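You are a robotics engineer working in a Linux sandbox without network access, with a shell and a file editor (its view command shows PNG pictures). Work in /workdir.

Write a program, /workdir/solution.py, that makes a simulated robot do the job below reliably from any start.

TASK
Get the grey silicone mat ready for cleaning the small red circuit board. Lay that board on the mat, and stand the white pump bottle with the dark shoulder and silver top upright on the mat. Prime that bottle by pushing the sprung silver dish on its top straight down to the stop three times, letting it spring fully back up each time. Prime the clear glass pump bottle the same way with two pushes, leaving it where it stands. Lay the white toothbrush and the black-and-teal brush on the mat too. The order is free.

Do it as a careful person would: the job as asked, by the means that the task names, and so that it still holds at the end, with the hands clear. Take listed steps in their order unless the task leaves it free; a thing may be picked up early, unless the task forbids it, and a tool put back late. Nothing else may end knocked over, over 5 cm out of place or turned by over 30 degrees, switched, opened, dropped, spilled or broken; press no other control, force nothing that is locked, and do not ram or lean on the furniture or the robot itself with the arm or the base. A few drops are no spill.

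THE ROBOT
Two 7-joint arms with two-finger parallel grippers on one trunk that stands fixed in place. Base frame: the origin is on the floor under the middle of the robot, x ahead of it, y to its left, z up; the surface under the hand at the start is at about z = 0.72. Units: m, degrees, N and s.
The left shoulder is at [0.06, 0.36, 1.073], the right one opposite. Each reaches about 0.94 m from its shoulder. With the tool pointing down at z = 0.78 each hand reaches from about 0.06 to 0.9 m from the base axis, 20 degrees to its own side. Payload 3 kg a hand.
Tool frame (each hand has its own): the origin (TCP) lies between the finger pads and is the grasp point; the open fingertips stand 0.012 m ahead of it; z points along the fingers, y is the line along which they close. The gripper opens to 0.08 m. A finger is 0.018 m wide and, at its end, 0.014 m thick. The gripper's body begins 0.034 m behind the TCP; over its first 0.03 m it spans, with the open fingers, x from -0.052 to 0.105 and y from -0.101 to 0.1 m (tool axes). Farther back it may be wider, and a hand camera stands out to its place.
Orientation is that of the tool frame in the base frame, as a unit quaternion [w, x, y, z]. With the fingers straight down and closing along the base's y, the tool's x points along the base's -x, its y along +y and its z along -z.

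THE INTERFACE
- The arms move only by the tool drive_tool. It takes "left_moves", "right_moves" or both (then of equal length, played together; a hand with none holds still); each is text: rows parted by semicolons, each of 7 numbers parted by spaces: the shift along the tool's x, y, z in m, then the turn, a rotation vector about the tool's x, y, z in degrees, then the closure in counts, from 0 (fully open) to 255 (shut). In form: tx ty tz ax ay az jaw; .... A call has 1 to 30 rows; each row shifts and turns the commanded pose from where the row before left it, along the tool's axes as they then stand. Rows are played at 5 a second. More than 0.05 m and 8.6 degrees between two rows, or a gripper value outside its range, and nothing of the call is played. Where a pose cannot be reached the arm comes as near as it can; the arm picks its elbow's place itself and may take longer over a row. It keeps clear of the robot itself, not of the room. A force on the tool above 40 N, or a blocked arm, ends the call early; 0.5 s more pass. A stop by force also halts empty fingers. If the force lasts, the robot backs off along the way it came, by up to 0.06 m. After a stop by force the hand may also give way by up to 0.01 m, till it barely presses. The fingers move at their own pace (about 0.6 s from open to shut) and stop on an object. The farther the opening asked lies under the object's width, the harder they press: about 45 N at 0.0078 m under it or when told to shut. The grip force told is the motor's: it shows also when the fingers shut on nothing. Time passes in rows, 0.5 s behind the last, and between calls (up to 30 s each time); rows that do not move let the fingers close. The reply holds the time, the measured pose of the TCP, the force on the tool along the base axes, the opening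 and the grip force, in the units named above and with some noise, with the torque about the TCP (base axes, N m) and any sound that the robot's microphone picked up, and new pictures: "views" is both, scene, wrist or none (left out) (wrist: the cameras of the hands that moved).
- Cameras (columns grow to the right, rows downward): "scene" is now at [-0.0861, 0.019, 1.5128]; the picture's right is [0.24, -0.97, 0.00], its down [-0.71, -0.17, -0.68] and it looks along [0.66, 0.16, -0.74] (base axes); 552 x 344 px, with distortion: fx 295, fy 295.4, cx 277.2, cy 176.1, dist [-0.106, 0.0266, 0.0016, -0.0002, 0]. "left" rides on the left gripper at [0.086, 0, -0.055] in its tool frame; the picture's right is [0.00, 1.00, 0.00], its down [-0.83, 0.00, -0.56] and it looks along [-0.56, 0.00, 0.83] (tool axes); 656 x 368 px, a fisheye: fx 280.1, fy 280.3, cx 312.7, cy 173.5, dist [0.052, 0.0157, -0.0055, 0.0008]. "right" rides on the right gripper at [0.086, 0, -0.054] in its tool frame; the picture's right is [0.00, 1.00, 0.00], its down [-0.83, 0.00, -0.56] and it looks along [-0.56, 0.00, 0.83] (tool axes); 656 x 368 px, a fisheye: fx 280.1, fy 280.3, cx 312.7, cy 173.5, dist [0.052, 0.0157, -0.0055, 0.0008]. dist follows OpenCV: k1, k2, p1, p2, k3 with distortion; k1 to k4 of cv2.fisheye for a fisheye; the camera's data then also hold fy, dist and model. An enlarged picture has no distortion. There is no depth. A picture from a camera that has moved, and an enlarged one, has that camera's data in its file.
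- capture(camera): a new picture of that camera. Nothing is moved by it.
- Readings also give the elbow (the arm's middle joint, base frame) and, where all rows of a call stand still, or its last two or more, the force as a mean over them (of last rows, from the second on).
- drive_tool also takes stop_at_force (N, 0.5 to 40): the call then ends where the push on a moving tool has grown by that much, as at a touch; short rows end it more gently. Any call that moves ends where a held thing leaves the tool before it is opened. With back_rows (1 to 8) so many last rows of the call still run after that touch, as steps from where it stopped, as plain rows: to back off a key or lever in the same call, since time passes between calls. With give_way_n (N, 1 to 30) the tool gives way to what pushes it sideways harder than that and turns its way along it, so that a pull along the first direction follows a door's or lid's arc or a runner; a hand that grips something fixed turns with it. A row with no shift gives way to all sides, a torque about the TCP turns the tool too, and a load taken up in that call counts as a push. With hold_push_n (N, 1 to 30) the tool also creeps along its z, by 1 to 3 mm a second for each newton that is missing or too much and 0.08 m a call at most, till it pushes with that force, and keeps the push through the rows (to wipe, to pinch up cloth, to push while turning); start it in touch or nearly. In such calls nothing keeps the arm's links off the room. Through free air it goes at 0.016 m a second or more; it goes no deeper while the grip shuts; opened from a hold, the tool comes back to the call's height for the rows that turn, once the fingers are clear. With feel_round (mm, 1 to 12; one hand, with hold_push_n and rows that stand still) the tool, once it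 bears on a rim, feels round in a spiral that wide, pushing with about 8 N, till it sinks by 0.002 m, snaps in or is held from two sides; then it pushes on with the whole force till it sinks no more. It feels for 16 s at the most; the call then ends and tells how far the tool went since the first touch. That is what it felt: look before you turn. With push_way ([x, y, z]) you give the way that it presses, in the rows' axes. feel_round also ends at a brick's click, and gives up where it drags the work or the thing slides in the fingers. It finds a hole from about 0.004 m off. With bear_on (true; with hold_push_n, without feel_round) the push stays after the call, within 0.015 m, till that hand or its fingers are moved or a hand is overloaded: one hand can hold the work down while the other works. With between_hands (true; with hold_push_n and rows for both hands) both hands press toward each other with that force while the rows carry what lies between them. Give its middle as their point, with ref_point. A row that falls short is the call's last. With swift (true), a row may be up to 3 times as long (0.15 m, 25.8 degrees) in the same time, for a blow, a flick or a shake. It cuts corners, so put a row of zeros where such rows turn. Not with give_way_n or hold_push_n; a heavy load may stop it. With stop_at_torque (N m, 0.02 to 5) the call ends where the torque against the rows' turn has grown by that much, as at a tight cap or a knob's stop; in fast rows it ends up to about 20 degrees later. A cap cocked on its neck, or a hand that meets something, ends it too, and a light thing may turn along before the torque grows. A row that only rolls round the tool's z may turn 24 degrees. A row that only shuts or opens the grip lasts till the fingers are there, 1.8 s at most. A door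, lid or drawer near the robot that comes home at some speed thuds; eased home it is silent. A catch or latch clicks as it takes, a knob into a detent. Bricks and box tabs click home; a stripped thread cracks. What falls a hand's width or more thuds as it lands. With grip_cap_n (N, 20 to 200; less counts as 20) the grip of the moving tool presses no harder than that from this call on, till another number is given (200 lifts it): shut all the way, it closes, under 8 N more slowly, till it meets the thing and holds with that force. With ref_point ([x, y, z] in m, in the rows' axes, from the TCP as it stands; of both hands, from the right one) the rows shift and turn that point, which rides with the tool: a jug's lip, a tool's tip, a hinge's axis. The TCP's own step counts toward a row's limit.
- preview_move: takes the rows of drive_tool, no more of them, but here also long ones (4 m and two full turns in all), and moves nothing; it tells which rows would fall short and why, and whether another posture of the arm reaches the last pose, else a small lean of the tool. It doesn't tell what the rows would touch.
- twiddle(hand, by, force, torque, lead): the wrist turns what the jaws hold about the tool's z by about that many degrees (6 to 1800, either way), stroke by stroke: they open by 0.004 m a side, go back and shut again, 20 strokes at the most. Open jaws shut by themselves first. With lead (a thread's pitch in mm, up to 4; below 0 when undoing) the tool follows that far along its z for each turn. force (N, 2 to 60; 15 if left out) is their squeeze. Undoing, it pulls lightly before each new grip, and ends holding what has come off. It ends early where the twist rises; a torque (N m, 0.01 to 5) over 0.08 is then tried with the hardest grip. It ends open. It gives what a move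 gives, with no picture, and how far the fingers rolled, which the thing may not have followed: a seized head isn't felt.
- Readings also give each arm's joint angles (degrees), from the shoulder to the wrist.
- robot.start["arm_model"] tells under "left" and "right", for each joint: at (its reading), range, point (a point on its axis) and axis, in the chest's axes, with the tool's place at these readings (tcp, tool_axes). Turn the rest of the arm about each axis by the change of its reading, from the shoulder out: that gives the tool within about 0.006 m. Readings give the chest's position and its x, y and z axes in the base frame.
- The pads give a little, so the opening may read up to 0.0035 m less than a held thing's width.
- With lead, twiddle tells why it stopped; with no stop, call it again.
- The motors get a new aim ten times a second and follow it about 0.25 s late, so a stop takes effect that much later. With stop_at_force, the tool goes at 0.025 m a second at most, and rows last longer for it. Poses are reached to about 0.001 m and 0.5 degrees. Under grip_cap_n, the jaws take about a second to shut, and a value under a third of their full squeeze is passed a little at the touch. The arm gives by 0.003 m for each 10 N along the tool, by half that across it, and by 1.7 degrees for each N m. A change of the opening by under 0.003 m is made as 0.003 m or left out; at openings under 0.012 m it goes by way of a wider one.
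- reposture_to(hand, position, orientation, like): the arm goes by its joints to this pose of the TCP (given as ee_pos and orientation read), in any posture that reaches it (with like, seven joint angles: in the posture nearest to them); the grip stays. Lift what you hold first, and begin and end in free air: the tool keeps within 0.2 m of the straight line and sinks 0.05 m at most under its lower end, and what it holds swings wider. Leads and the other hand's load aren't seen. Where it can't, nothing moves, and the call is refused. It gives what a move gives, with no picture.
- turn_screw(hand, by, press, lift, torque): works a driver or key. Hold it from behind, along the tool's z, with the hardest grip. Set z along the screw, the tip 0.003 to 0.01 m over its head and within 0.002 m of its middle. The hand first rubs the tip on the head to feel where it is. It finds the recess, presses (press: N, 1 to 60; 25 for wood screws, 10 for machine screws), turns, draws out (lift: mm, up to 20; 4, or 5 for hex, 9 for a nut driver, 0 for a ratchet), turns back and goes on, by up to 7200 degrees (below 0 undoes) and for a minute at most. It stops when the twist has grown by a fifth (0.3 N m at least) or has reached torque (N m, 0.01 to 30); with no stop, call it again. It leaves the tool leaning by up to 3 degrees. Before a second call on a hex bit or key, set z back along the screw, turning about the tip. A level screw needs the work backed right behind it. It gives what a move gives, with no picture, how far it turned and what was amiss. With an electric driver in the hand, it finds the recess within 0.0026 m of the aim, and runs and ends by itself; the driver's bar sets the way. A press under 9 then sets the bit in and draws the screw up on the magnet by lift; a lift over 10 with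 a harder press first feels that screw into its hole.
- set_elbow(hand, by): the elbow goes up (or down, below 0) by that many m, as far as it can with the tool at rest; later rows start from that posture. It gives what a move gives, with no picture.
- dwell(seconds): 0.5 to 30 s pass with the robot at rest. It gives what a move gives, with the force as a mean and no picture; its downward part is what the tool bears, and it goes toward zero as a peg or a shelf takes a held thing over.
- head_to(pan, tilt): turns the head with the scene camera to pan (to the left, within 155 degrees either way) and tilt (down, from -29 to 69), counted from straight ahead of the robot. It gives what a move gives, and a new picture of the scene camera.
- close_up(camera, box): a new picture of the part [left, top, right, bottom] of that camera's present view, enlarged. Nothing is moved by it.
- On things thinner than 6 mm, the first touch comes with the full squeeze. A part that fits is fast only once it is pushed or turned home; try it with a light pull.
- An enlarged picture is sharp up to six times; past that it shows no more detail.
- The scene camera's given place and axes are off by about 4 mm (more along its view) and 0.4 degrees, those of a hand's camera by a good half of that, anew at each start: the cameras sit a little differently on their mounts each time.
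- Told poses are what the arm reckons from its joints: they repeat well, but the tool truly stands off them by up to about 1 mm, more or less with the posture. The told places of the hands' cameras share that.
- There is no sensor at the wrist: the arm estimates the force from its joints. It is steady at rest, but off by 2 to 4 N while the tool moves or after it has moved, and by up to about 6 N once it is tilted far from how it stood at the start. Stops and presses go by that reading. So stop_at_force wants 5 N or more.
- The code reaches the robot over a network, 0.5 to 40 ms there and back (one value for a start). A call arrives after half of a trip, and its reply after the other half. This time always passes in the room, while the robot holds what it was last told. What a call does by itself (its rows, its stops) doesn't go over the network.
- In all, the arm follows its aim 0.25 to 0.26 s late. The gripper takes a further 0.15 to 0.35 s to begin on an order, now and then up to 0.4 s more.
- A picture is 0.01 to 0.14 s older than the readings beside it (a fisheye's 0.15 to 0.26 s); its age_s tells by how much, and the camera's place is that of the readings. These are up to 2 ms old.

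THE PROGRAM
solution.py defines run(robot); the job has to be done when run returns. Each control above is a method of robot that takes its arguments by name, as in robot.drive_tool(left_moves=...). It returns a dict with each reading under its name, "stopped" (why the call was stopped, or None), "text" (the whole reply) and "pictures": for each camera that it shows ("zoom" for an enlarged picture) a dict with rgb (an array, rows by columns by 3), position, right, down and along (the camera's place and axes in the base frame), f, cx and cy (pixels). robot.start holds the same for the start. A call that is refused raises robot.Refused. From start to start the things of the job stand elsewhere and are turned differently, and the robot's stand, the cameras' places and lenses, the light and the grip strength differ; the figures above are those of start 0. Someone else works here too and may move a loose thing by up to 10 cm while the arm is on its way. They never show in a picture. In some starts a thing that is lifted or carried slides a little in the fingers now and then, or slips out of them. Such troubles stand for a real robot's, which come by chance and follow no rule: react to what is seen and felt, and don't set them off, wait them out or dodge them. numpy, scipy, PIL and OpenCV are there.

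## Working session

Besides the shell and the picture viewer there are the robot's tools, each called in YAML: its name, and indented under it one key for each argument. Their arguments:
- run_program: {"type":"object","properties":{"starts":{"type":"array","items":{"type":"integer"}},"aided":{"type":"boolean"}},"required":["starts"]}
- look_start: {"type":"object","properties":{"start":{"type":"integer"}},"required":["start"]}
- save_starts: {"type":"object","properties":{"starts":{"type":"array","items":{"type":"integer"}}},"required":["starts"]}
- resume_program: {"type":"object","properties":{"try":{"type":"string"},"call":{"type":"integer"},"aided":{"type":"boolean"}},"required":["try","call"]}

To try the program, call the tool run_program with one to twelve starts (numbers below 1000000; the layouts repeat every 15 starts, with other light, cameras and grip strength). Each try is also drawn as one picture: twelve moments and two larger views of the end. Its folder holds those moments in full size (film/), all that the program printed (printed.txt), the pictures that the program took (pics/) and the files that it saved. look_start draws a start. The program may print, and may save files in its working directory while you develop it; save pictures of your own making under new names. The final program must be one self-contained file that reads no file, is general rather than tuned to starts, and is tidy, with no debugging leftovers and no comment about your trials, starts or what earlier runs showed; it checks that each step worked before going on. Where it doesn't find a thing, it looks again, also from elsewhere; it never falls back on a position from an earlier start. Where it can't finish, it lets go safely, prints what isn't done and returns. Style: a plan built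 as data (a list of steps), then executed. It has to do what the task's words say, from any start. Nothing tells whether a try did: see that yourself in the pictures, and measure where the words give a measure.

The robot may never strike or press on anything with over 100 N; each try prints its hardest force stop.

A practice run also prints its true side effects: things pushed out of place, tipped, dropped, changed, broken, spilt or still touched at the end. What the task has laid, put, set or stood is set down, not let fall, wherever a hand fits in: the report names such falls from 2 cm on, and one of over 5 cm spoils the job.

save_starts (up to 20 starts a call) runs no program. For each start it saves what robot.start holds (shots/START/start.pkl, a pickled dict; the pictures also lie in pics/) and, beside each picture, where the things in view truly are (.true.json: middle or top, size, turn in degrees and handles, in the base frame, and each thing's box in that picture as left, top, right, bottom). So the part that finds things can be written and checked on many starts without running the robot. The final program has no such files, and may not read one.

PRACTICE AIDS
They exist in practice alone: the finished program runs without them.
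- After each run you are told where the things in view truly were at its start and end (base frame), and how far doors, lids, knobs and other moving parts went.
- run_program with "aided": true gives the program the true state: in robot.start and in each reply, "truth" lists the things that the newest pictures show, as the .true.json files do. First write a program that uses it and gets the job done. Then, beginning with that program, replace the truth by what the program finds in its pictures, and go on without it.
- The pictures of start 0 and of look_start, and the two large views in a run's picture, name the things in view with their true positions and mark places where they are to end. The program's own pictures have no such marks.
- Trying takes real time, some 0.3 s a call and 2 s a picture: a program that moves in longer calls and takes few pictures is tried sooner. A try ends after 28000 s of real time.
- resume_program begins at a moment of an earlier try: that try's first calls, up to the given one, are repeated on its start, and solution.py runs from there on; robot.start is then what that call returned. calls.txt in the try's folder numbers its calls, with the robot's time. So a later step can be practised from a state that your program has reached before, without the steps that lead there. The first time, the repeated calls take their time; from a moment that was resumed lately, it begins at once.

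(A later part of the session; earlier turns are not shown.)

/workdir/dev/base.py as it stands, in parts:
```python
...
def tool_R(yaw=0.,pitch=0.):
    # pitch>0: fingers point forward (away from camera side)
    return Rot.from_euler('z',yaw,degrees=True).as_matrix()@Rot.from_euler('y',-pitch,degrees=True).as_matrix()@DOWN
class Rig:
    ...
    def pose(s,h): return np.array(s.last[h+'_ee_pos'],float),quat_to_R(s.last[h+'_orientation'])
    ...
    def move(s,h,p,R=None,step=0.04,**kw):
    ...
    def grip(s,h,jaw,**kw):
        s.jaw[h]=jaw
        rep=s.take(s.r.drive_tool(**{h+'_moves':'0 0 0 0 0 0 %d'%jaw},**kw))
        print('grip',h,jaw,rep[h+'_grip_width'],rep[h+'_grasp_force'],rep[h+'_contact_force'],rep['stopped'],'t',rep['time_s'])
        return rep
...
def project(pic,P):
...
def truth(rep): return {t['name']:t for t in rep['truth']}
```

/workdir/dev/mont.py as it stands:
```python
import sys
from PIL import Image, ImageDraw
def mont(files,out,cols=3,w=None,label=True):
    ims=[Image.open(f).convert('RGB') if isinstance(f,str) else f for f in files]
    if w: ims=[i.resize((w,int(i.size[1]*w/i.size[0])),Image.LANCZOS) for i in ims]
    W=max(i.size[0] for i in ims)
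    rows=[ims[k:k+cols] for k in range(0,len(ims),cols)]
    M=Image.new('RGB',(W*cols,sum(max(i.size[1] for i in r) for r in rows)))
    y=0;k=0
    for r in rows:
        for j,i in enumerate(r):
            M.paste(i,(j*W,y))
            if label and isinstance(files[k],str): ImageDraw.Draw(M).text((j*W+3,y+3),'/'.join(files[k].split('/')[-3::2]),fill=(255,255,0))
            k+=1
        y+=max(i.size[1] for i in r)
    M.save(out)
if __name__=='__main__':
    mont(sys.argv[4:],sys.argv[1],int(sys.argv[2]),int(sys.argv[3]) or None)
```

run_program:
  starts: [0]
  aided: true

```text
start 0: the program ran to its end; ended at 170 s after 165 calls; force stops 0; side effects: none; picture: runs/003_start0/film.png
truly, at the start (base frame, m): charger board middle [0.622, 0.072, 0.728], turned 85.0 degrees; silicone work mat middle [0.701, -0.376, 0.722], turned -90.0 degrees; alcohol pump bottle middle [0.749, 0.141, 0.766], turned -47.0 degrees; pump bottle dish middle [0.749, 0.141, 0.835], slid to -0.0 (shut 0.0, open 0.006); glass dispenser dish middle [0.835, -0.135, 0.841], slid to -0.0 (shut 0.0, open 0.006); cleaning toothbrush middle [0.552, 0.415, 0.727], turned 76.0 degrees; detail brush middle [0.738, 0.293, 0.727], turned 128.0 degrees; video cable middle [0.661, -0.482, 1.161]; focus knob middle [0.688, -0.461, 0.993], turned to -0.3 degrees (shut -180.0, open 180.0); video microscope middle [0.571, -0.484, 1.011], slid to -0.0 (shut -0.02, open 0.02); microscope head arm middle [0.723, -0.436, 0.951], turned to -0.0 degrees (shut -35.0, open 35.0); camera power lead middle [0.609, -0.527, 1.089]; head lock knob middle [0.75, -0.467, 0.994], turned to 0.0 degrees (shut 0.0, open 180.0); ring light lead middle [0.641, -0.444, 0.902]; zoom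 ring middle [0.563, -0.479, 0.943], turned to 0.0 degrees (shut 0.0, open 120.0); pump bottle pump cap middle [0.749, 0.141, 0.811], turned -47.0 degrees
truly, at the end (base frame, m): charger board middle [0.561, -0.215, 0.731], turned 90.0 degrees; silicone work mat middle [0.701, -0.376, 0.722], turned -90.0 degrees; alcohol pump bottle middle [0.682, -0.088, 0.77], turned -47.0 degrees; pump bottle dish middle [0.682, -0.088, 0.838], slid to -0.0 (shut 0.0, open 0.006); glass dispenser dish middle [0.835, -0.134, 0.841], slid to -0.0 (shut 0.0, open 0.006); cleaning toothbrush middle [0.516, -0.136, 0.73], turned 90.0 degrees; detail brush middle [0.546, -0.096, 0.73], turned 90.0 degrees; pump bottle pump cap middle [0.682, -0.088, 0.814], turned -47.0 degrees; solder wire middle [0.7, -0.187, 0.725]; video microscope middle [0.571, -0.484, 1.011], slid to -0.0 (shut -0.02, open 0.02); solder wire tube middle [0.721, 0.002, 0.733], turned 52.0 degrees; zoom ring middle [0.563, -0.479, 0.943], turned to 0.0 degrees (shut 0.0, open 120.0); glass dispenser pump cap middle [0.835, -0.134, 0.817], turned -110.0 degrees; glass alcohol dispenser middle [0.835, -0.134, 0.771], turned -110.0 degrees; video cable middle [0.661, -0.482, 1.161]; ring light knob middle [0.533, -0.509, 0.867], turned to 180.0 degrees (shut 0.0, open 270.0)
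truly, parts that move: pump bottle dish slides from 0 (shut) to 6 (open) mm: -0 at the start, -0 to 6 on the way, -0 at the end; glass dispenser dish slides from 0 (shut) to 6 (open) mm: -0 at the start, -0 to 6 on the way, -0 at the end; focus knob turns from -180 (shut) to 180 (open) degrees: -0.3 at the start, -0.3 to -0.3 on the way, -0.3 at the end; video microscope slides from -20 (shut) to 20 (open) mm: -0 at the start, -0 to -0 on the way, -0 at the end; microscope head arm turns from -35 (shut) to 35 (open) degrees: -0 at the start, -0 to -0 on the way, -0 at the end; head lock knob turns from 0 (shut) to 180 (open) degrees: 0 at the start, 0 to 0 on the way, 0 at the end; zoom ring turns from 0 (shut) to 120 (open) degrees: 0 at the start, 0 to 0 on the way, 0 at the end; microscope boom turns from -4 (shut) to 18 (open) degrees: 0 at the start, 0 to 0 on the way, 0 at the end
 [('cleaning toothbrush', [0.516, -0.137, 0.73], 90.0, 0, None)]
grip left 180 0.024 0.1 [0.9, 1.2, 0.3] None t 144.2
move left [ 0.516 -0.136  0.92 ] err [-0.0014  0.0005  0.0004] 0.14 F [-0.8, 3.6, 0.9] J [31.0, 32.3, 19.0, 97.5, -12.7, 52.2, -35.0] None t 145.8
   TRUE [('cleaning toothbrush', [0.516, -0.136, 0.73], 90.0, 0, None)]
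move left [0.738 0.293 0.92 ] err [-0.0013  0.001   0.0008] 0.5 F [1.3, 0.4, 2.4] J [1.5, 31.9, 4.7, 96.1, -3.0, 51.7, -44.5] None t 148.9
grip left 130 0.039 0.1 [0.5, 0.5, 1.2] None t 150.1
move left [0.738 0.293 0.76 ] err [-0.0002  0.      0.    ] 0.05 F [-1.4, 1.9, 1.3] J [2.2, 48.8, 3.8, 93.3, -4.6, 38.0, -43.5] None t 151.8
move left [0.738 0.293 0.725] err [-0.0001  0.0001  0.0072] 0.05 F [-0.8, 1.5, 2.0] J [2.3, 52.4, 3.6, 91.6, -4.9, 36.1, -43.4] stopped in row 9 (left hand): the force on the tool changed by as much as was asked; the commanded pose now lies on the row's line, as far along as the tool got t 154.3
move left [0.7379 0.2931 0.7342] err [ 0.      0.     -0.0007] 0.46 F [-1.2, 3.3, 2.8] J [2.2, 52.2, 3.8, 91.7, -5.0, 36.2, -43.8] None t 155.0
grip left 255 0.01 44.9 [-1.3, 2.8, 3.6] None t 156.2
   TRUE [('detail brush', [0.738, 0.293, 0.727], 128.0, 0, None)]
move left [0.738 0.293 0.77 ] err [-0.0005 -0.0004 -0.0009] 0.19 F [-1.9, 1.4, -0.3] J [2.1, 47.7, 4.0, 93.8, -4.7, 38.7, -43.4] None t 156.9
   TRUE [('detail brush', [0.738, 0.292, 0.762], 129.0, 0, None)]
move left [0.738 0.293 0.84 ] err [0.0005 0.     0.0002] 0.23 F [-0.5, 1.9, 0.9] J [1.5, 39.9, 4.8, 95.6, -4.2, 44.7, -43.7] None t 157.9
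move left [ 0.541 -0.106  0.84 ] err [ 0.0002 -0.     -0.0018] 0.2 F [-0.5, 2.7, 0.6] J [28.9, 39.7, 17.0, 98.5, -15.5, 44.2, -36.8] None t 160.9
move left [ 0.546 -0.096  0.75 ] err [0.0001 0.0003 0.0002] 0.23 F [-2.1, 0.6, 1.2] J [29.8, 49.3, 14.3, 96.4, -18.1, 36.7, -36.1] None t 165.0
move left [ 0.546 -0.096  0.725] err [-0.0005  0.0004  0.0125] 0.46 F [0.0, 3.3, 1.9] J [30.5, 50.7, 13.5, 96.0, -18.7, 35.3, -35.1] stopped in row 7 (left hand): the force on the tool changed by as much as was asked; the commanded pose now lies on the row's line, as far along as the tool got t 167.0
   TRUE [('detail brush', [0.546, -0.096, 0.73], 91.0, 0, None)]
grip left 180 0.024 0.0 [0.1, 3.0, 1.3] None t 168.2
move left [ 0.546 -0.096  0.92 ] err [ 0.0002 -0.001   0.0001] 0.47 F [-0.9, 2.8, -0.2] J [26.3, 31.7, 19.5, 98.6, -12.8, 52.3, -39.1] None t 169.7
   TRUE [('detail brush', [0.546, -0.096, 0.73], 90.0, 0, None)]
```

```bash
cd /workdir; cat runs/003_start0/printed.txt | grep -v '^left_\|^right_\|^time_s' | cut -c1-220
```

```text
move right [ 0.6  -0.15  1.  ] err [-0.0001  0.0002  0.0006] 0.22 F [0.3, 1.2, 0.6] J [12.3, 3.5, 9.4, 131.7, -23.4, 26.7, 46.2] None t 1.4
grip right 255 0.0 34.9 [0.6, 0.8, 0.4] None t 2.9
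move right [ 0.8388 -0.1353  0.9095] err [-0.0003 -0.0004 -0.0014] 0.39 F [1.6, 1.1, 0.2] J [11.7, 49.2, 7.3, 74.6, -21.5, 37.7, 35.5] None t 5.0
move right [ 0.8388 -0.1353  0.8625] err [0.0007 0.0004 0.0002] 0.54 F [0.2, 2.1, 0.8] J [12.5, 53.7, 5.9, 73.5, -22.5, 34.1, 36.4] None t 6.0
  k 0 [0.8392, -0.1352, 0.8617] [0.6, 1.9, 0.7] -0.0 None
  k 1 [0.8393, -0.1351, 0.8606] [1.0, 0.8, 0.4] -0.0 None
  k 2 [0.8396, -0.1351, 0.8597] [0.9, 1.1, 0.0] -0.0 None
  k 3 [0.8393, -0.135, 0.8591] [0.8, 0.7, 1.1] 0.0002 None
  k 4 [0.8394, -0.135, 0.8584] [0.9, 0.8, 2.4] 0.0008 None
  k 5 [0.8393, -0.1351, 0.8574] [0.9, 0.7, 2.6] 0.0018 None
  k 6 [0.8392, -0.1351, 0.8567] [1.1, 0.9, 2.7] 0.0025 None
  k 7 [0.8394, -0.1351, 0.8553] [1.7, 0.8, 2.1] 0.0037 None
  k 8 [0.8393, -0.135, 0.8546] [0.8, 0.8, 2.4] 0.0046 None
  k 9 [0.8392, -0.1349, 0.8539] [0.0, 1.5, 2.8] 0.0052 None
  k 10 [0.8392, -0.1348, 0.8535] [0.1, 1.2, 3.4] 0.0056 None
  k 11 [0.8391, -0.1349, 0.8532] [-0.1, 1.2, 3.9] 0.006 None
  k 12 [0.8392, -0.1349, 0.8531] [-0.5, 0.9, 5.3] 0.006 None
  k 13 [0.8389, -0.1349, 0.8531] [1.4, 1.6, 6.4] 0.006 None
  k 14 [0.8392, -0.1348, 0.853] [-0.9, 0.8, 8.1] 0.006 None
  k 15 [0.839, -0.1348, 0.853] [0.3, 1.2, 9.1] 0.006 None
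  k 16 [0.839, -0.1348, 0.853] [0.2, 1.0, 10.4] 0.006 None
  k 17 [0.839, -0.1347, 0.853] [-0.3, 0.7, 11.8] 0.006 None
  k 18 [0.8391, -0.1349, 0.8529] [-1.1, 1.5, 13.1] 0.006 None
  k 19 [0.8392, -0.1347, 0.8529] [-1.4, 0.2, 14.6] 0.006 None
move right [ 0.8388 -0.1353  0.8695] err [-0.0008 -0.0009 -0.0099] 0.33 F [0.5, 2.5, -0.4] J [12.4, 53.7, 5.9, 74.0, -22.0, 33.7, 36.6] None t 34.4
move right [ 0.8388 -0.1353  0.8345] err [0.0003 0.     0.0202] 0.36 F [-0.8, 0.0, 2.7] J [12.6, 54.5, 5.7, 73.3, -21.9, 33.6, 36.6] stopped in row 4 (right hand): the force on the tool changed by as much as was asked; t
   TRUE [('glass dispenser dish', [0.836, -0.134, 0.837], None, None, 0.0046)]
move right [ 0.8388 -0.1353  0.8695] err [-0.0011 -0.0007 -0.0027] 0.42 F [0.7, 0.9, 0.0] J [12.9, 52.7, 5.3, 74.7, -22.3, 33.6, 36.9] None t 36.6
move right [ 0.8388 -0.1353  0.8345] err [0.0005 0.     0.0198] 0.27 F [-0.9, 0.4, 4.5] J [12.8, 54.4, 5.3, 73.7, -21.9, 32.8, 36.8] stopped in row 7 (right hand): the force on the tool changed by as much as was asked; t
   TRUE [('glass dispenser dish', [0.836, -0.134, 0.836], None, None, 0.0052)]
move right [ 0.8388 -0.1353  0.8695] err [-0.0006 -0.0007 -0.0021] 0.34 F [0.1, 0.4, 0.5] J [12.6, 53.0, 5.7, 74.1, -21.5, 34.4, 36.2] None t 39.3
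move right [ 0.8388 -0.1353  0.8345] err [0.0009 0.0006 0.0197] 0.47 F [-0.7, 0.3, 3.2] J [12.9, 54.6, 5.3, 73.3, -21.5, 33.1, 35.8] stopped in row 7 (right hand): the force on the tool changed by as much as was asked; t
   TRUE [('glass dispenser dish', [0.836, -0.133, 0.836], None, None, 0.0052)]
move right [ 0.8388 -0.1353  0.8695] err [-0.0009 -0.0005 -0.0018] 0.14 F [1.4, 0.9, 0.7] J [12.9, 52.8, 5.3, 74.6, -21.3, 33.7, 36.2] None t 42.5
move right [ 0.8388 -0.1353  0.9095] err [-0.0003  0.0003 -0.0001] 0.16 F [0.7, 1.4, -0.6] J [12.6, 49.0, 6.0, 74.9, -20.3, 37.2, 35.0] None t 43.4
move right [ 0.6  -0.15  1.  ] err [ 0.0001 -0.0005  0.    ] 0.22 F [1.0, 0.8, 0.5] J [15.6, 3.6, 6.1, 131.7, -22.9, 26.6, 45.6] None t 45.5
move right [ 0.34 -0.4   1.12] err [0.0007 0.0007 0.0022] 0.47 F [0.3, 0.6, 0.1] J [7.2, -53.1, -11.8, 154.4, -9.7, 78.2, 1.6] None t 48.0
move left [0.749 0.141 0.92 ] err [-0.0008 -0.0002  0.0007] 0.12 F [-1.0, 1.8, 1.3] J [11.4, 40.1, 8.1, 82.5, -6.2, 57.8, 1.0] None t 49.8
grip left 255 0.0 33.9 [-0.7, 1.3, 1.4] None t 51.3
move left [0.749 0.141 0.856] err [0.     0.0005 0.0012] 0.08 F [-1.7, 1.7, 0.3] J [11.7, 45.5, 7.5, 82.9, -6.8, 52.0, 1.3] None t 52.3
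  k 0 [0.7487, 0.1415, 0.8553] [-0.3, 1.8, 2.8] -0.0 None
  k 1 [0.7487, 0.1415, 0.8543] [-0.7, 2.4, 1.2] -0.0 None
  k 2 [0.7487, 0.1416, 0.8534] [-2.1, 1.4, 0.0] -0.0 None
  k 3 [0.7488, 0.1414, 0.8522] [-0.9, 2.9, 1.8] -0.0 None
  k 4 [0.7488, 0.1413, 0.8516] [-1.1, 2.0, 2.9] -0.0 None
  k 5 [0.7488, 0.1414, 0.8504] [0.0, 1.2, 2.8] -0.0 None
  k 6 [0.7486, 0.1413, 0.85] [0.5, 2.0, 3.4] 0.0004 None
  k 7 [0.7487, 0.1417, 0.8488] [0.1, 2.2, 4.0] 0.0015 None
  k 8 [0.7488, 0.1412, 0.848] [-0.1, 2.2, 4.1] 0.0023 None
  k 9 [0.7486, 0.1414, 0.847] [0.0, 2.7, 4.2] 0.0035 None
  k 10 [0.7485, 0.1412, 0.8459] [-0.9, 2.1, 4.8] 0.0044 None
  k 11 [0.7487, 0.1413, 0.8453] [-2.4, 2.5, 4.4] 0.0052 None
  k 12 [0.7488, 0.1413, 0.8443] [-2.0, 2.5, 4.6] 0.0059 None
  k 13 [0.7488, 0.1413, 0.8442] [-2.2, 2.3, 5.6] 0.006 None
  k 14 [0.7489, 0.1412, 0.8442] [-3.1, 2.7, 7.6] 0.006 None
  k 15 [0.7491, 0.1412, 0.8441] [-3.5, 3.1, 9.3] 0.006 None
  k 16 [0.7495, 0.1412, 0.8442] [-4.2, 3.1, 11.0] 0.006 None
  k 17 [0.7494, 0.1411, 0.8442] [-3.7, 3.8, 12.1] 0.006 None
  k 18 [0.7495, 0.141, 0.8441] [-4.0, 4.2, 14.0] 0.006 None
  k 19 [0.7497, 0.1409, 0.8441] [-4.6, 4.3, 15.6] 0.006 None
move left [0.749 0.141 0.88 ] err [-0.001   0.0006 -0.0075] 0.46 F [-0.6, 2.1, 3.8] J [11.6, 44.1, 7.7, 83.0, -6.6, 53.6, 0.7] None t 80.7
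grip left 0 0.08 0.1 [-0.1, 2.2, 2.3] None t 82.0
move left [0.749 0.141 0.812] err [ 0.0002 -0.0002 -0.0006] 0.46 F [-0.1, 2.0, 1.3] J [12.2, 50.3, 7.0, 81.7, -7.1, 48.9, 1.5] None t 85.0
   TRUE [('pump bottle dish', [0.75, 0.14, 0.835], None, None, -0.0), ('alcohol pump bottle', [0.75, 0.14, 0.766], -47.0, 0, None)]
grip left 255 0.045 44.9 [-0.7, 1.8, 1.3] None t 86.9
move left [0.749 0.141 0.855] err [ 0.0001  0.0002 -0.0005] 0.46 F [-1.4, 3.9, -0.3] J [11.9, 45.9, 7.4, 82.6, -6.6, 52.3, 1.2] None t 88.5
   TRUE [('pump bottle dish', [0.749, 0.141, 0.878], None, None, -0.0), ('alcohol pump bottle', [0.749, 0.141, 0.81], -47.0, 0, None)]
move left [ 0.681 -0.086  0.855] err [-0.0001  0.001  -0.0008] 0.72 F [-1.2, 2.6, 0.7] J [30.1, 54.3, 8.5, 67.8, -8.5, 57.9, 19.7] None t 91.5
   TRUE [('pump bottle dish', [0.681, -0.085, 0.878], None, None, -0.0), ('alcohol pump bottle', [0.682, -0.085, 0.809], -47.0, 1, None)]
move left [ 0.681 -0.086  0.8  ] err [ 0.0004 -0.0011  0.0147] 0.14 F [0.2, 1.3, 1.5] J [30.4, 58.9, 8.3, 65.3, -8.5, 56.2, 19.6] stopped in row 17 (left hand): the force on the tool changed by as much as was asked; the 
   TRUE [('pump bottle dish', [0.682, -0.087, 0.838], None, None, -0.0), ('alcohol pump bottle', [0.682, -0.088, 0.77], -47.0, 0, None)]
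grip left 0 0.08 0.1 [0.4, 1.1, 1.0] None t 96.7
move left [ 0.681 -0.086  0.92 ] err [0.0002 0.0005 0.0003] 0.14 F [-1.0, 1.5, 0.9] J [30.0, 49.9, 9.0, 65.5, -7.5, 65.2, 19.1] None t 97.8
   TRUE [('pump bottle dish', [0.682, -0.088, 0.838], None, None, -0.0), ('alcohol pump bottle', [0.682, -0.088, 0.77], -47.0, 0, None)]
move left [0.622 0.072 0.92 ] err [ 0.001  -0.0001 -0.0002] 0.53 F [-0.8, 1.7, 1.6] J [6.2, 26.3, 22.6, 108.0, -13.2, 48.1, -59.9] None t 100.4
grip left 20 0.074 0.1 [-1.5, 1.8, 1.2] None t 101.5
move left [0.622 0.072 0.76 ] err [-0.0008 -0.0005  0.0001] 0.37 F [-0.7, 2.2, 1.8] J [10.7, 43.9, 16.5, 105.7, -20.4, 33.5, -54.9] None t 102.8
move left [0.622 0.072 0.725] err [0.0003 0.0009 0.0072] 0.06 F [-1.6, 1.9, 2.5] J [11.8, 47.4, 15.0, 104.3, -21.7, 31.1, -54.1] stopped in row 9 (left hand): the force on the tool changed by as much as was asked; the co
move left [0.6223 0.0729 0.7342] err [-0.0003 -0.0009 -0.0008] 0.17 F [-0.3, 2.9, 0.5] J [11.9, 47.2, 15.0, 104.4, -21.7, 31.1, -53.9] None t 106.0
grip left 255 0.0488 45.3 [-0.3, 3.0, 0.5] None t 107.7
   TRUE [('charger board', [0.622, 0.072, 0.728], 85.0, 0, None)]
move left [0.622 0.072 0.77 ] err [0.0001 0.0006 0.0004] 0.17 F [0.8, 3.4, -0.3] J [10.6, 42.5, 16.7, 106.5, -20.4, 33.9, -54.7] None t 108.4
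   TRUE [('charger board', [0.622, 0.072, 0.765], 85.0, 0, None)]
move left [0.622 0.072 0.84 ] err [-0.0003 -0.001  -0.0001] 0.35 F [-1.1, 2.0, 2.1] J [8.4, 34.5, 19.9, 108.1, -17.4, 40.7, -56.7] None t 109.4
move left [ 0.511 -0.186  0.84 ] err [0.0007 0.0002 0.0014] 0.42 F [0.6, 2.1, -0.2] J [33.7, 46.2, 20.5, 87.5, -19.1, 49.5, -29.3] None t 111.4
move left [ 0.561 -0.216  0.75 ] err [-0.0002  0.0003 -0.0002] 0.23 F [-1.1, 1.8, -0.1] J [38.3, 67.4, 17.4, 61.6, -20.1, 53.9, -32.8] None t 116.2
move left [ 0.561 -0.216  0.725] err [-0.0002  0.0011  0.012 ] 0.18 F [0.2, 1.7, 1.2] J [38.4, 68.8, 17.1, 60.9, -20.2, 53.1, -32.9] stopped in row 6 (left hand): the force on the tool changed by as much as was asked; th
   TRUE [('charger board', [0.561, -0.215, 0.731], 90.0, 0, None)]
grip left 60 0.0616 0.0 [-1.3, 2.6, 2.1] None t 119.0
move left [ 0.561 -0.216  0.92 ] err [-0.0008  0.0004 -0.0003] 0.14 F [0.6, 1.2, -1.4] J [36.2, 50.8, 20.2, 66.3, -17.2, 65.7, -33.6] None t 120.5
   TRUE [('charger board', [0.561, -0.215, 0.731], 90.0, 0, None)]
move left [0.552 0.415 0.92 ] err [ 0.0014  0.0001 -0.0011] 0.52 F [-2.2, 2.4, 2.0] J [-16.4, 5.0, 9.9, 137.8, -0.9, 37.0, -110.0] None t 124.4
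grip left 130 0.0396 0.0 [-0.4, 2.6, 2.6] None t 125.5
move left [0.552 0.415 0.76 ] err [-0.0009 -0.0003 -0.0001] 0.22 F [0.6, 2.6, 0.2] J [-12.8, 28.2, 5.1, 135.8, -9.2, 16.3, -103.3] None t 127.1
move left [0.552 0.415 0.725] err [-0.0003  0.      0.0072] 0.1 F [-2.0, 1.1, 1.2] J [-12.3, 32.8, 4.2, 134.1, -10.1, 13.4, -102.7] stopped in row 9 (left hand): the force on the tool changed by as much as was asked; the
move left [0.5517 0.415  0.7342] err [0.0001 0.0001 0.    ] 0.1 F [-2.4, 0.2, 1.3] J [-12.3, 32.4, 4.3, 134.3, -10.1, 13.6, -102.7] None t 130.2
grip left 255 0.01 44.5 [-2.6, 1.7, 1.5] None t 131.6
   TRUE [('cleaning toothbrush', [0.552, 0.415, 0.727], 76.0, 0, None)]
move left [0.552 0.415 0.77 ] err [ 0.0003  0.0001 -0.0008] 0.25 F [-0.5, 2.8, 1.1] J [-13.9, 26.7, 6.1, 136.1, -9.3, 17.6, -103.4] None t 132.4
   TRUE [('cleaning toothbrush', [0.552, 0.415, 0.762], 76.0, 0, None)]
move left [0.552 0.415 0.84 ] err [0.     0.0002 0.0004] 0.25 F [-0.9, 3.5, 0.0] J [-16.7, 15.6, 9.6, 138.3, -5.9, 26.4, -105.9] None t 133.4
move left [ 0.496 -0.126  0.84 ] err [-0.0003  0.0006  0.0017] 0.0 F [0.1, 3.0, 0.4] J [32.6, 36.6, 16.8, 103.4, -14.9, 42.2, -32.6] None t 136.7
move left [ 0.516 -0.136  0.75 ] err [-0.0005 -0.0011 -0.0004] 0.14 F [-1.5, 3.7, 0.9] J [34.8, 50.3, 13.9, 94.3, -17.6, 37.4, -32.2] None t 141.0
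move left [ 0.516 -0.136  0.725] err [ 0.0003 -0.0003  0.0123] 0.08 F [0.5, 1.2, 0.6] J [35.0, 51.9, 13.6, 93.5, -17.9, 36.8, -32.1] stopped in row 7 (left hand): the force on the tool changed by as much as was asked; th
   TRUE [('cleaning toothbrush', [0.516, -0.137, 0.73], 90.0, 0, None)]
grip left 180 0.024 0.1 [0.9, 1.2, 0.3] None t 144.2
move left [ 0.516 -0.136  0.92 ] err [-0.0014  0.0005  0.0004] 0.14 F [-0.8, 3.6, 0.9] J [31.0, 32.3, 19.0, 97.5, -12.7, 52.2, -35.0] None t 145.8
   TRUE [('cleaning toothbrush', [0.516, -0.136, 0.73], 90.0, 0, None)]
move left [0.738 0.293 0.92 ] err [-0.0013  0.001   0.0008] 0.5 F [1.3, 0.4, 2.4] J [1.5, 31.9, 4.7, 96.1, -3.0, 51.7, -44.5] None t 148.9
grip left 130 0.039 0.1 [0.5, 0.5, 1.2] None t 150.1
move left [0.738 0.293 0.76 ] err [-0.0002  0.      0.    ] 0.05 F [-1.4, 1.9, 1.3] J [2.2, 48.8, 3.8, 93.3, -4.6, 38.0, -43.5] None t 151.8
move left [0.738 0.293 0.725] err [-0.0001  0.0001  0.0072] 0.05 F [-0.8, 1.5, 2.0] J [2.3, 52.4, 3.6, 91.6, -4.9, 36.1, -43.4] stopped in row 9 (left hand): the force on the tool changed by as much as was asked; the com
move left [0.7379 0.2931 0.7342] err [ 0.      0.     -0.0007] 0.46 F [-1.2, 3.3, 2.8] J [2.2, 52.2, 3.8, 91.7, -5.0, 36.2, -43.8] None t 155.0
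grip left 255 0.01 44.9 [-1.3, 2.8, 3.6] None t 156.2
   TRUE [('detail brush', [0.738, 0.293, 0.727], 128.0, 0, None)]
move left [0.738 0.293 0.77 ] err [-0.0005 -0.0004 -0.0009] 0.19 F [-1.9, 1.4, -0.3] J [2.1, 47.7, 4.0, 93.8, -4.7, 38.7, -43.4] None t 156.9
   TRUE [('detail brush', [0.738, 0.292, 0.762], 129.0, 0, None)]
move left [0.738 0.293 0.84 ] err [0.0005 0.     0.0002] 0.23 F [-0.5, 1.9, 0.9] J [1.5, 39.9, 4.8, 95.6, -4.2, 44.7, -43.7] None t 157.9
move left [ 0.541 -0.106  0.84 ] err [ 0.0002 -0.     -0.0018] 0.2 F [-0.5, 2.7, 0.6] J [28.9, 39.7, 17.0, 98.5, -15.5, 44.2, -36.8] None t 160.9
move left [ 0.546 -0.096  0.75 ] err [0.0001 0.0003 0.0002] 0.23 F [-2.1, 0.6, 1.2] J [29.8, 49.3, 14.3, 96.4, -18.1, 36.7, -36.1] None t 165.0
move left [ 0.546 -0.096  0.725] err [-0.0005  0.0004  0.0125] 0.46 F [0.0, 3.3, 1.9] J [30.5, 50.7, 13.5, 96.0, -18.7, 35.3, -35.1] stopped in row 7 (left hand): the force on the tool changed by as much as was asked; th
   TRUE [('detail brush', [0.546, -0.096, 0.73], 91.0, 0, None)]
grip left 180 0.024 0.0 [0.1, 3.0, 1.3] None t 168.2
move left [ 0.546 -0.096  0.92 ] err [ 0.0002 -0.001   0.0001] 0.47 F [-0.9, 2.8, -0.2] J [26.3, 31.7, 19.5, 98.6, -12.8, 52.3, -39.1] None t 169.7
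   TRUE [('detail brush', [0.546, -0.096, 0.73], 90.0, 0, None)]
```

```bash
cd /workdir; P=runs/003_start0/pics; python3 - <<'EOF'
import sys,glob; sys.path.insert(0,'/workdir/dev')
from mont import mont
P='/workdir/runs/003_start0/'
calls=[l.split() for l in open(P+'calls.txt')]
fs=[f for f in sorted(glob.glob(P+'pics/*.png')) if any(int(c[0])==int(f.split('/')[-1][:3]) and c[-1]=='drive_tool' for c in calls)]
print([f.split('/')[-1] for f in fs])
fs=[f for f in fs if 'scene' not in f]
mont(fs[:18],'/tmp/a.png',3,600)
EOF
```

```text
['003_right.png', '003_scene.png', '004_right.png', '004_scene.png', '013_right.png', '015_right.png', '017_right.png', '019_right.png', '031_right.png', '033_right.png', '035_right.png', '037_right.png', '046_right.png', '049_right.png', '052_right.png', '056_right.png', '059_right.png', '065_left.png', '075_left.png', '077_left.png', '079_left.png', '081_left.png', '093_left.png', '095_left.png', '097_left.png', '099_left.png', '102_left.png', '106_left.png', '108_left.png', '113_left.png', '116_left.png', '118_left.png', '119_left.png', '120_left.png', '120_scene.png', '122_left.png', '122_scene.png', '125_left.png', '129_left.png', '130_left.png', '132_left.png', '135_left.png', '136_left.png', '137_left.png', '146_left.png', '149_left.png', '150_left.png', '152_left.png', '156_left.png', '158_left.png', '159_left.png']
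```

View /tmp/a.png

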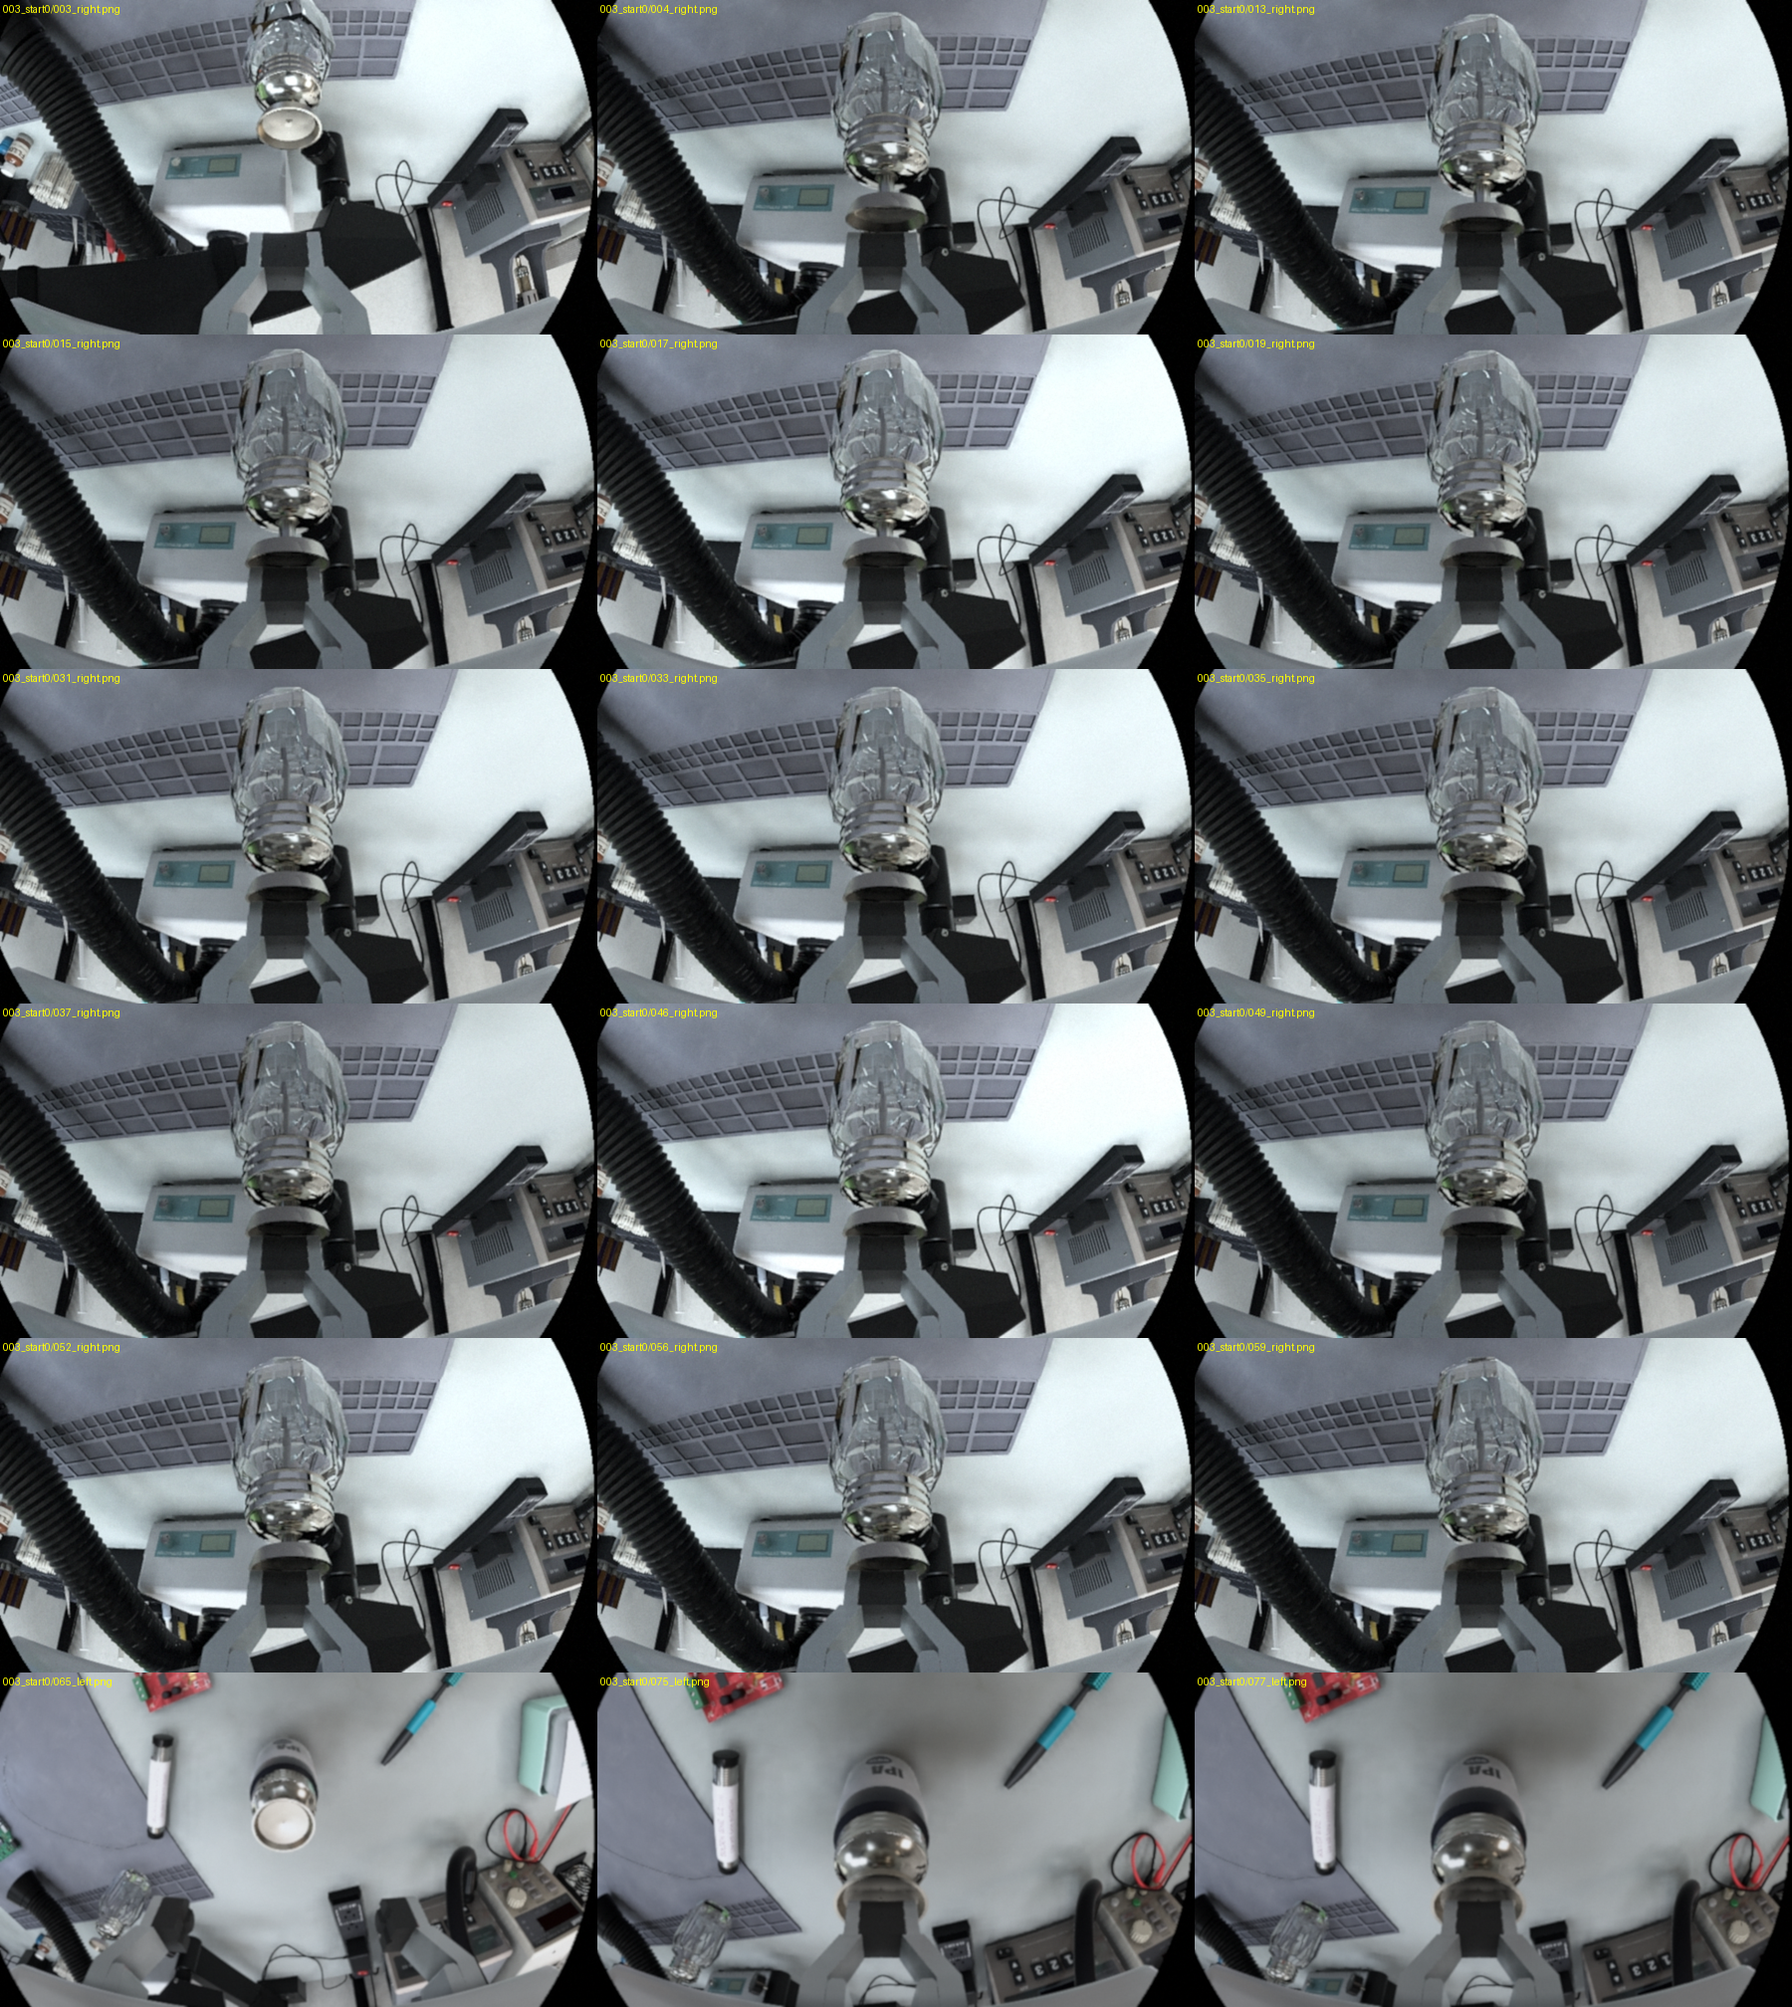

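```bash
cd /workdir; P=runs/003_start0/pics; python3 dev/mont.py /tmp/a.png 3 500 $P/116_left.png $P/118_left.png $P/120_left.png $P/129_left.png $P/132_left.png $P/137_left.png $P/146_left.png $P/152_left.png $P/159_left.png; ls runs/003_start0/film
```

```text
00_0s.png
01_11s.png
02_28s.png
03_38s.png
04_56s.png
05_73s.png
06_88s.png
07_103s.png
08_121s.png
09_137s.png
10_154s.png
11_170s.png
```

View /tmp/a.png

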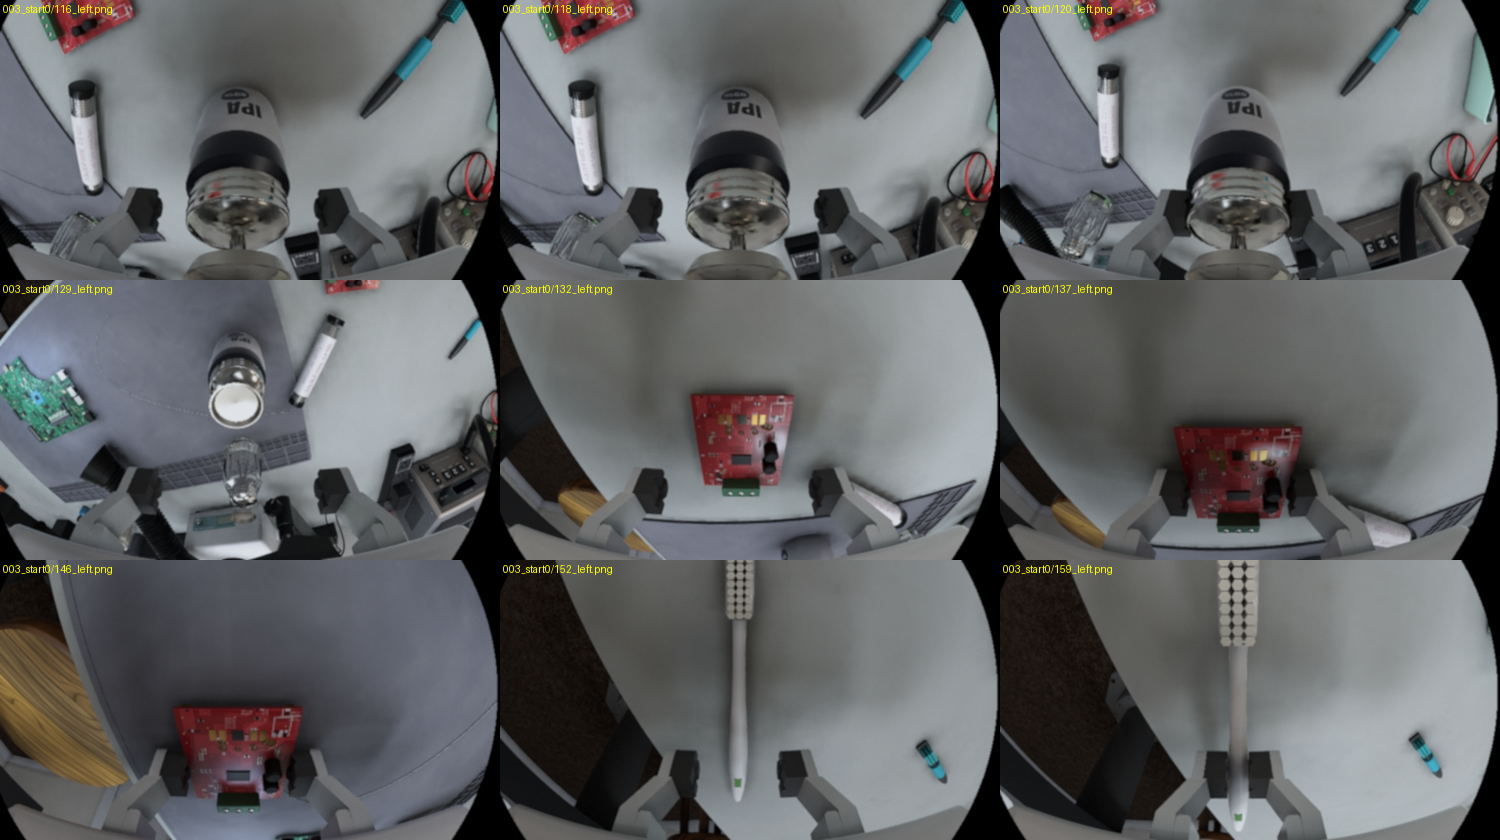

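```bash
cd /workdir; cat > dev/hook.py <<'EOF'

# ---- development only: log the truth beside every picture ----
import json as _json
class _Spy:
    def __init__(s, robot):
        s._r=robot; s.start=robot.start; s.Refused=robot.Refused; s.n=0; s.log={}; s.truth={}; s.tag=''
        s._see(robot.start)
    def _see(s, rep):
        for t in rep.get('truth',[]) or []:
            o=s.truth.get(t['name']); s.truth[t['name']]=t
        if rep.get('pictures') and 'truth' in rep:
            s.log[s.n]={'tag':s.tag,'seen':[t['name'] for t in rep['truth']],'things':{n:{k:t.get(k) for k in('centre','yaw','tilt','now')} for n,t in s.truth.items()}}
            _json.dump(s.log,open('truthlog.json','w'))
    def __getattr__(s, name):
        f=getattr(s._r,name)
        def call(**kw):
            s.n+=1
            rep=f(**kw); s._see(rep); return rep
        return call
EOF
cat dev/base.py dev/hook.py > solution.py; cat >> solution.py <<'EOF'
def zoom(g,cam,C,half,hz=(0.72,0.72)):
    pic=g.last['pictures'][cam] if cam in g.last['pictures'] else None
    P=np.array([[C[0]+a*half[0],C[1]+b*half[1],z] for a in(-1,0,1) for b in(-1,0,1) for z in hz])
    uv=project(g.cam[cam],P); h,w=g.cam[cam]['rgb'].shape[:2]
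    lo=np.maximum(uv.min(0),0); hi=np.minimum(uv.max(0),[w,h])
    rep=g.r.close_up(camera=cam,box=[int(lo[0]),int(lo[1]),int(hi[0]),int(hi[1])]); print(' zoom',g.r.n,lo.round(),hi.round(),rep['text'][:12])
def run(robot):
    robot=_Spy(robot); g=Rig(robot); g.cam={}
    T=robot.truth; M=np.array(T['silicone work mat']['centre']); M[2]=0
    def mv(h,p,R,view=False):
        rep=g.move(h,p,R,views='wrist' if view else 'none')
        if view: g.cam[h]=rep['pictures'][h]
    def park(h): mv(h,[0.36,0.42 if h=='left' else -0.42,1.35],tool_R(0,0))
    def where(): print('   T',[(n[:7],np.round(np.array(T[n]['centre'][:2])-M[:2],3).tolist(),T[n].get('yaw')) for n in ['charger board','alcohol pump bottle','cleaning toothbrush','detail brush','glass dispenser dish'] if n in T])
    where()
    park('right'); park('left')
    robot.tag='head'
    C=M+[0,0.45,0.72]; d=C-[-0.09,0,1.5]
    g.cam['scene']=robot.head_to(pan=float(np.degrees(np.arctan2(d[1],d[0]))),tilt=float(np.degrees(np.arctan2(-d[2],np.hypot(d[0],d[1])))))['pictures']['scene']
    for y in (0.25,0.65): zoom(g,'scene',M+[0,y,0],(0.22,0.25))
    h='left' if M[1]+0.5>-0.05 else 'right'
    robot.tag='survey'
    mv(h,M+[-0.07,0.5,1.15],tool_R(0,-7),True)
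    for y in (0.22,0.5,0.78): zoom(g,h,M+[0,y,0],(0.2,0.17))
    where()
    for n in ['charger board','cleaning toothbrush','detail brush','alcohol pump bottle','glass dispenser dish']:
        C=np.array(T[n]['centre']); robot.tag='hover '+n
        hh='right' if 'glass' in n else ('left' if C[1]>-0.05 else 'right')
        if hh!=h: mv(h,g.pose(h)[0]*[1,1,0]+[0,0,1.0],g.pose(h)[1]); park(h); h=hh
        sh=np.array([0.06,0.36 if h=='left' else -0.36]); az=np.degrees(np.arctan2(*(C[:2]-sh)[::-1])); r=np.linalg.norm(C[:2]-sh)
        if 'bottle' in n or 'glass' in n:
            yaw=az if 'bottle' in n else -10; tilt=0 if r<0.77 else 22
            back=np.array([np.cos(np.radians(az)),np.sin(np.radians(az)),0])*0.02
            if 'glass' in n: g.grip(h,255); mv(h,[C[0]-0.12,C[1],1.0],tool_R(yaw,tilt))
            mv(h,np.array([C[0],C[1],0.93])-back,tool_R(yaw,tilt),True); zoom(g,h,C,(0.05,0.05),(0.72,0.85))
        else:
            yaw=(T[n]['yaw']-az+90)%180-90+az
            mv(h,[C[0],C[1],0.88],tool_R(yaw,0),True); zoom(g,h,C,(0.09,0.09))
        where()
    mv(h,g.pose(h)[0]+[-0.1,0,0.05],g.pose(h)[1])
EOF
```

```text
(no output)
```

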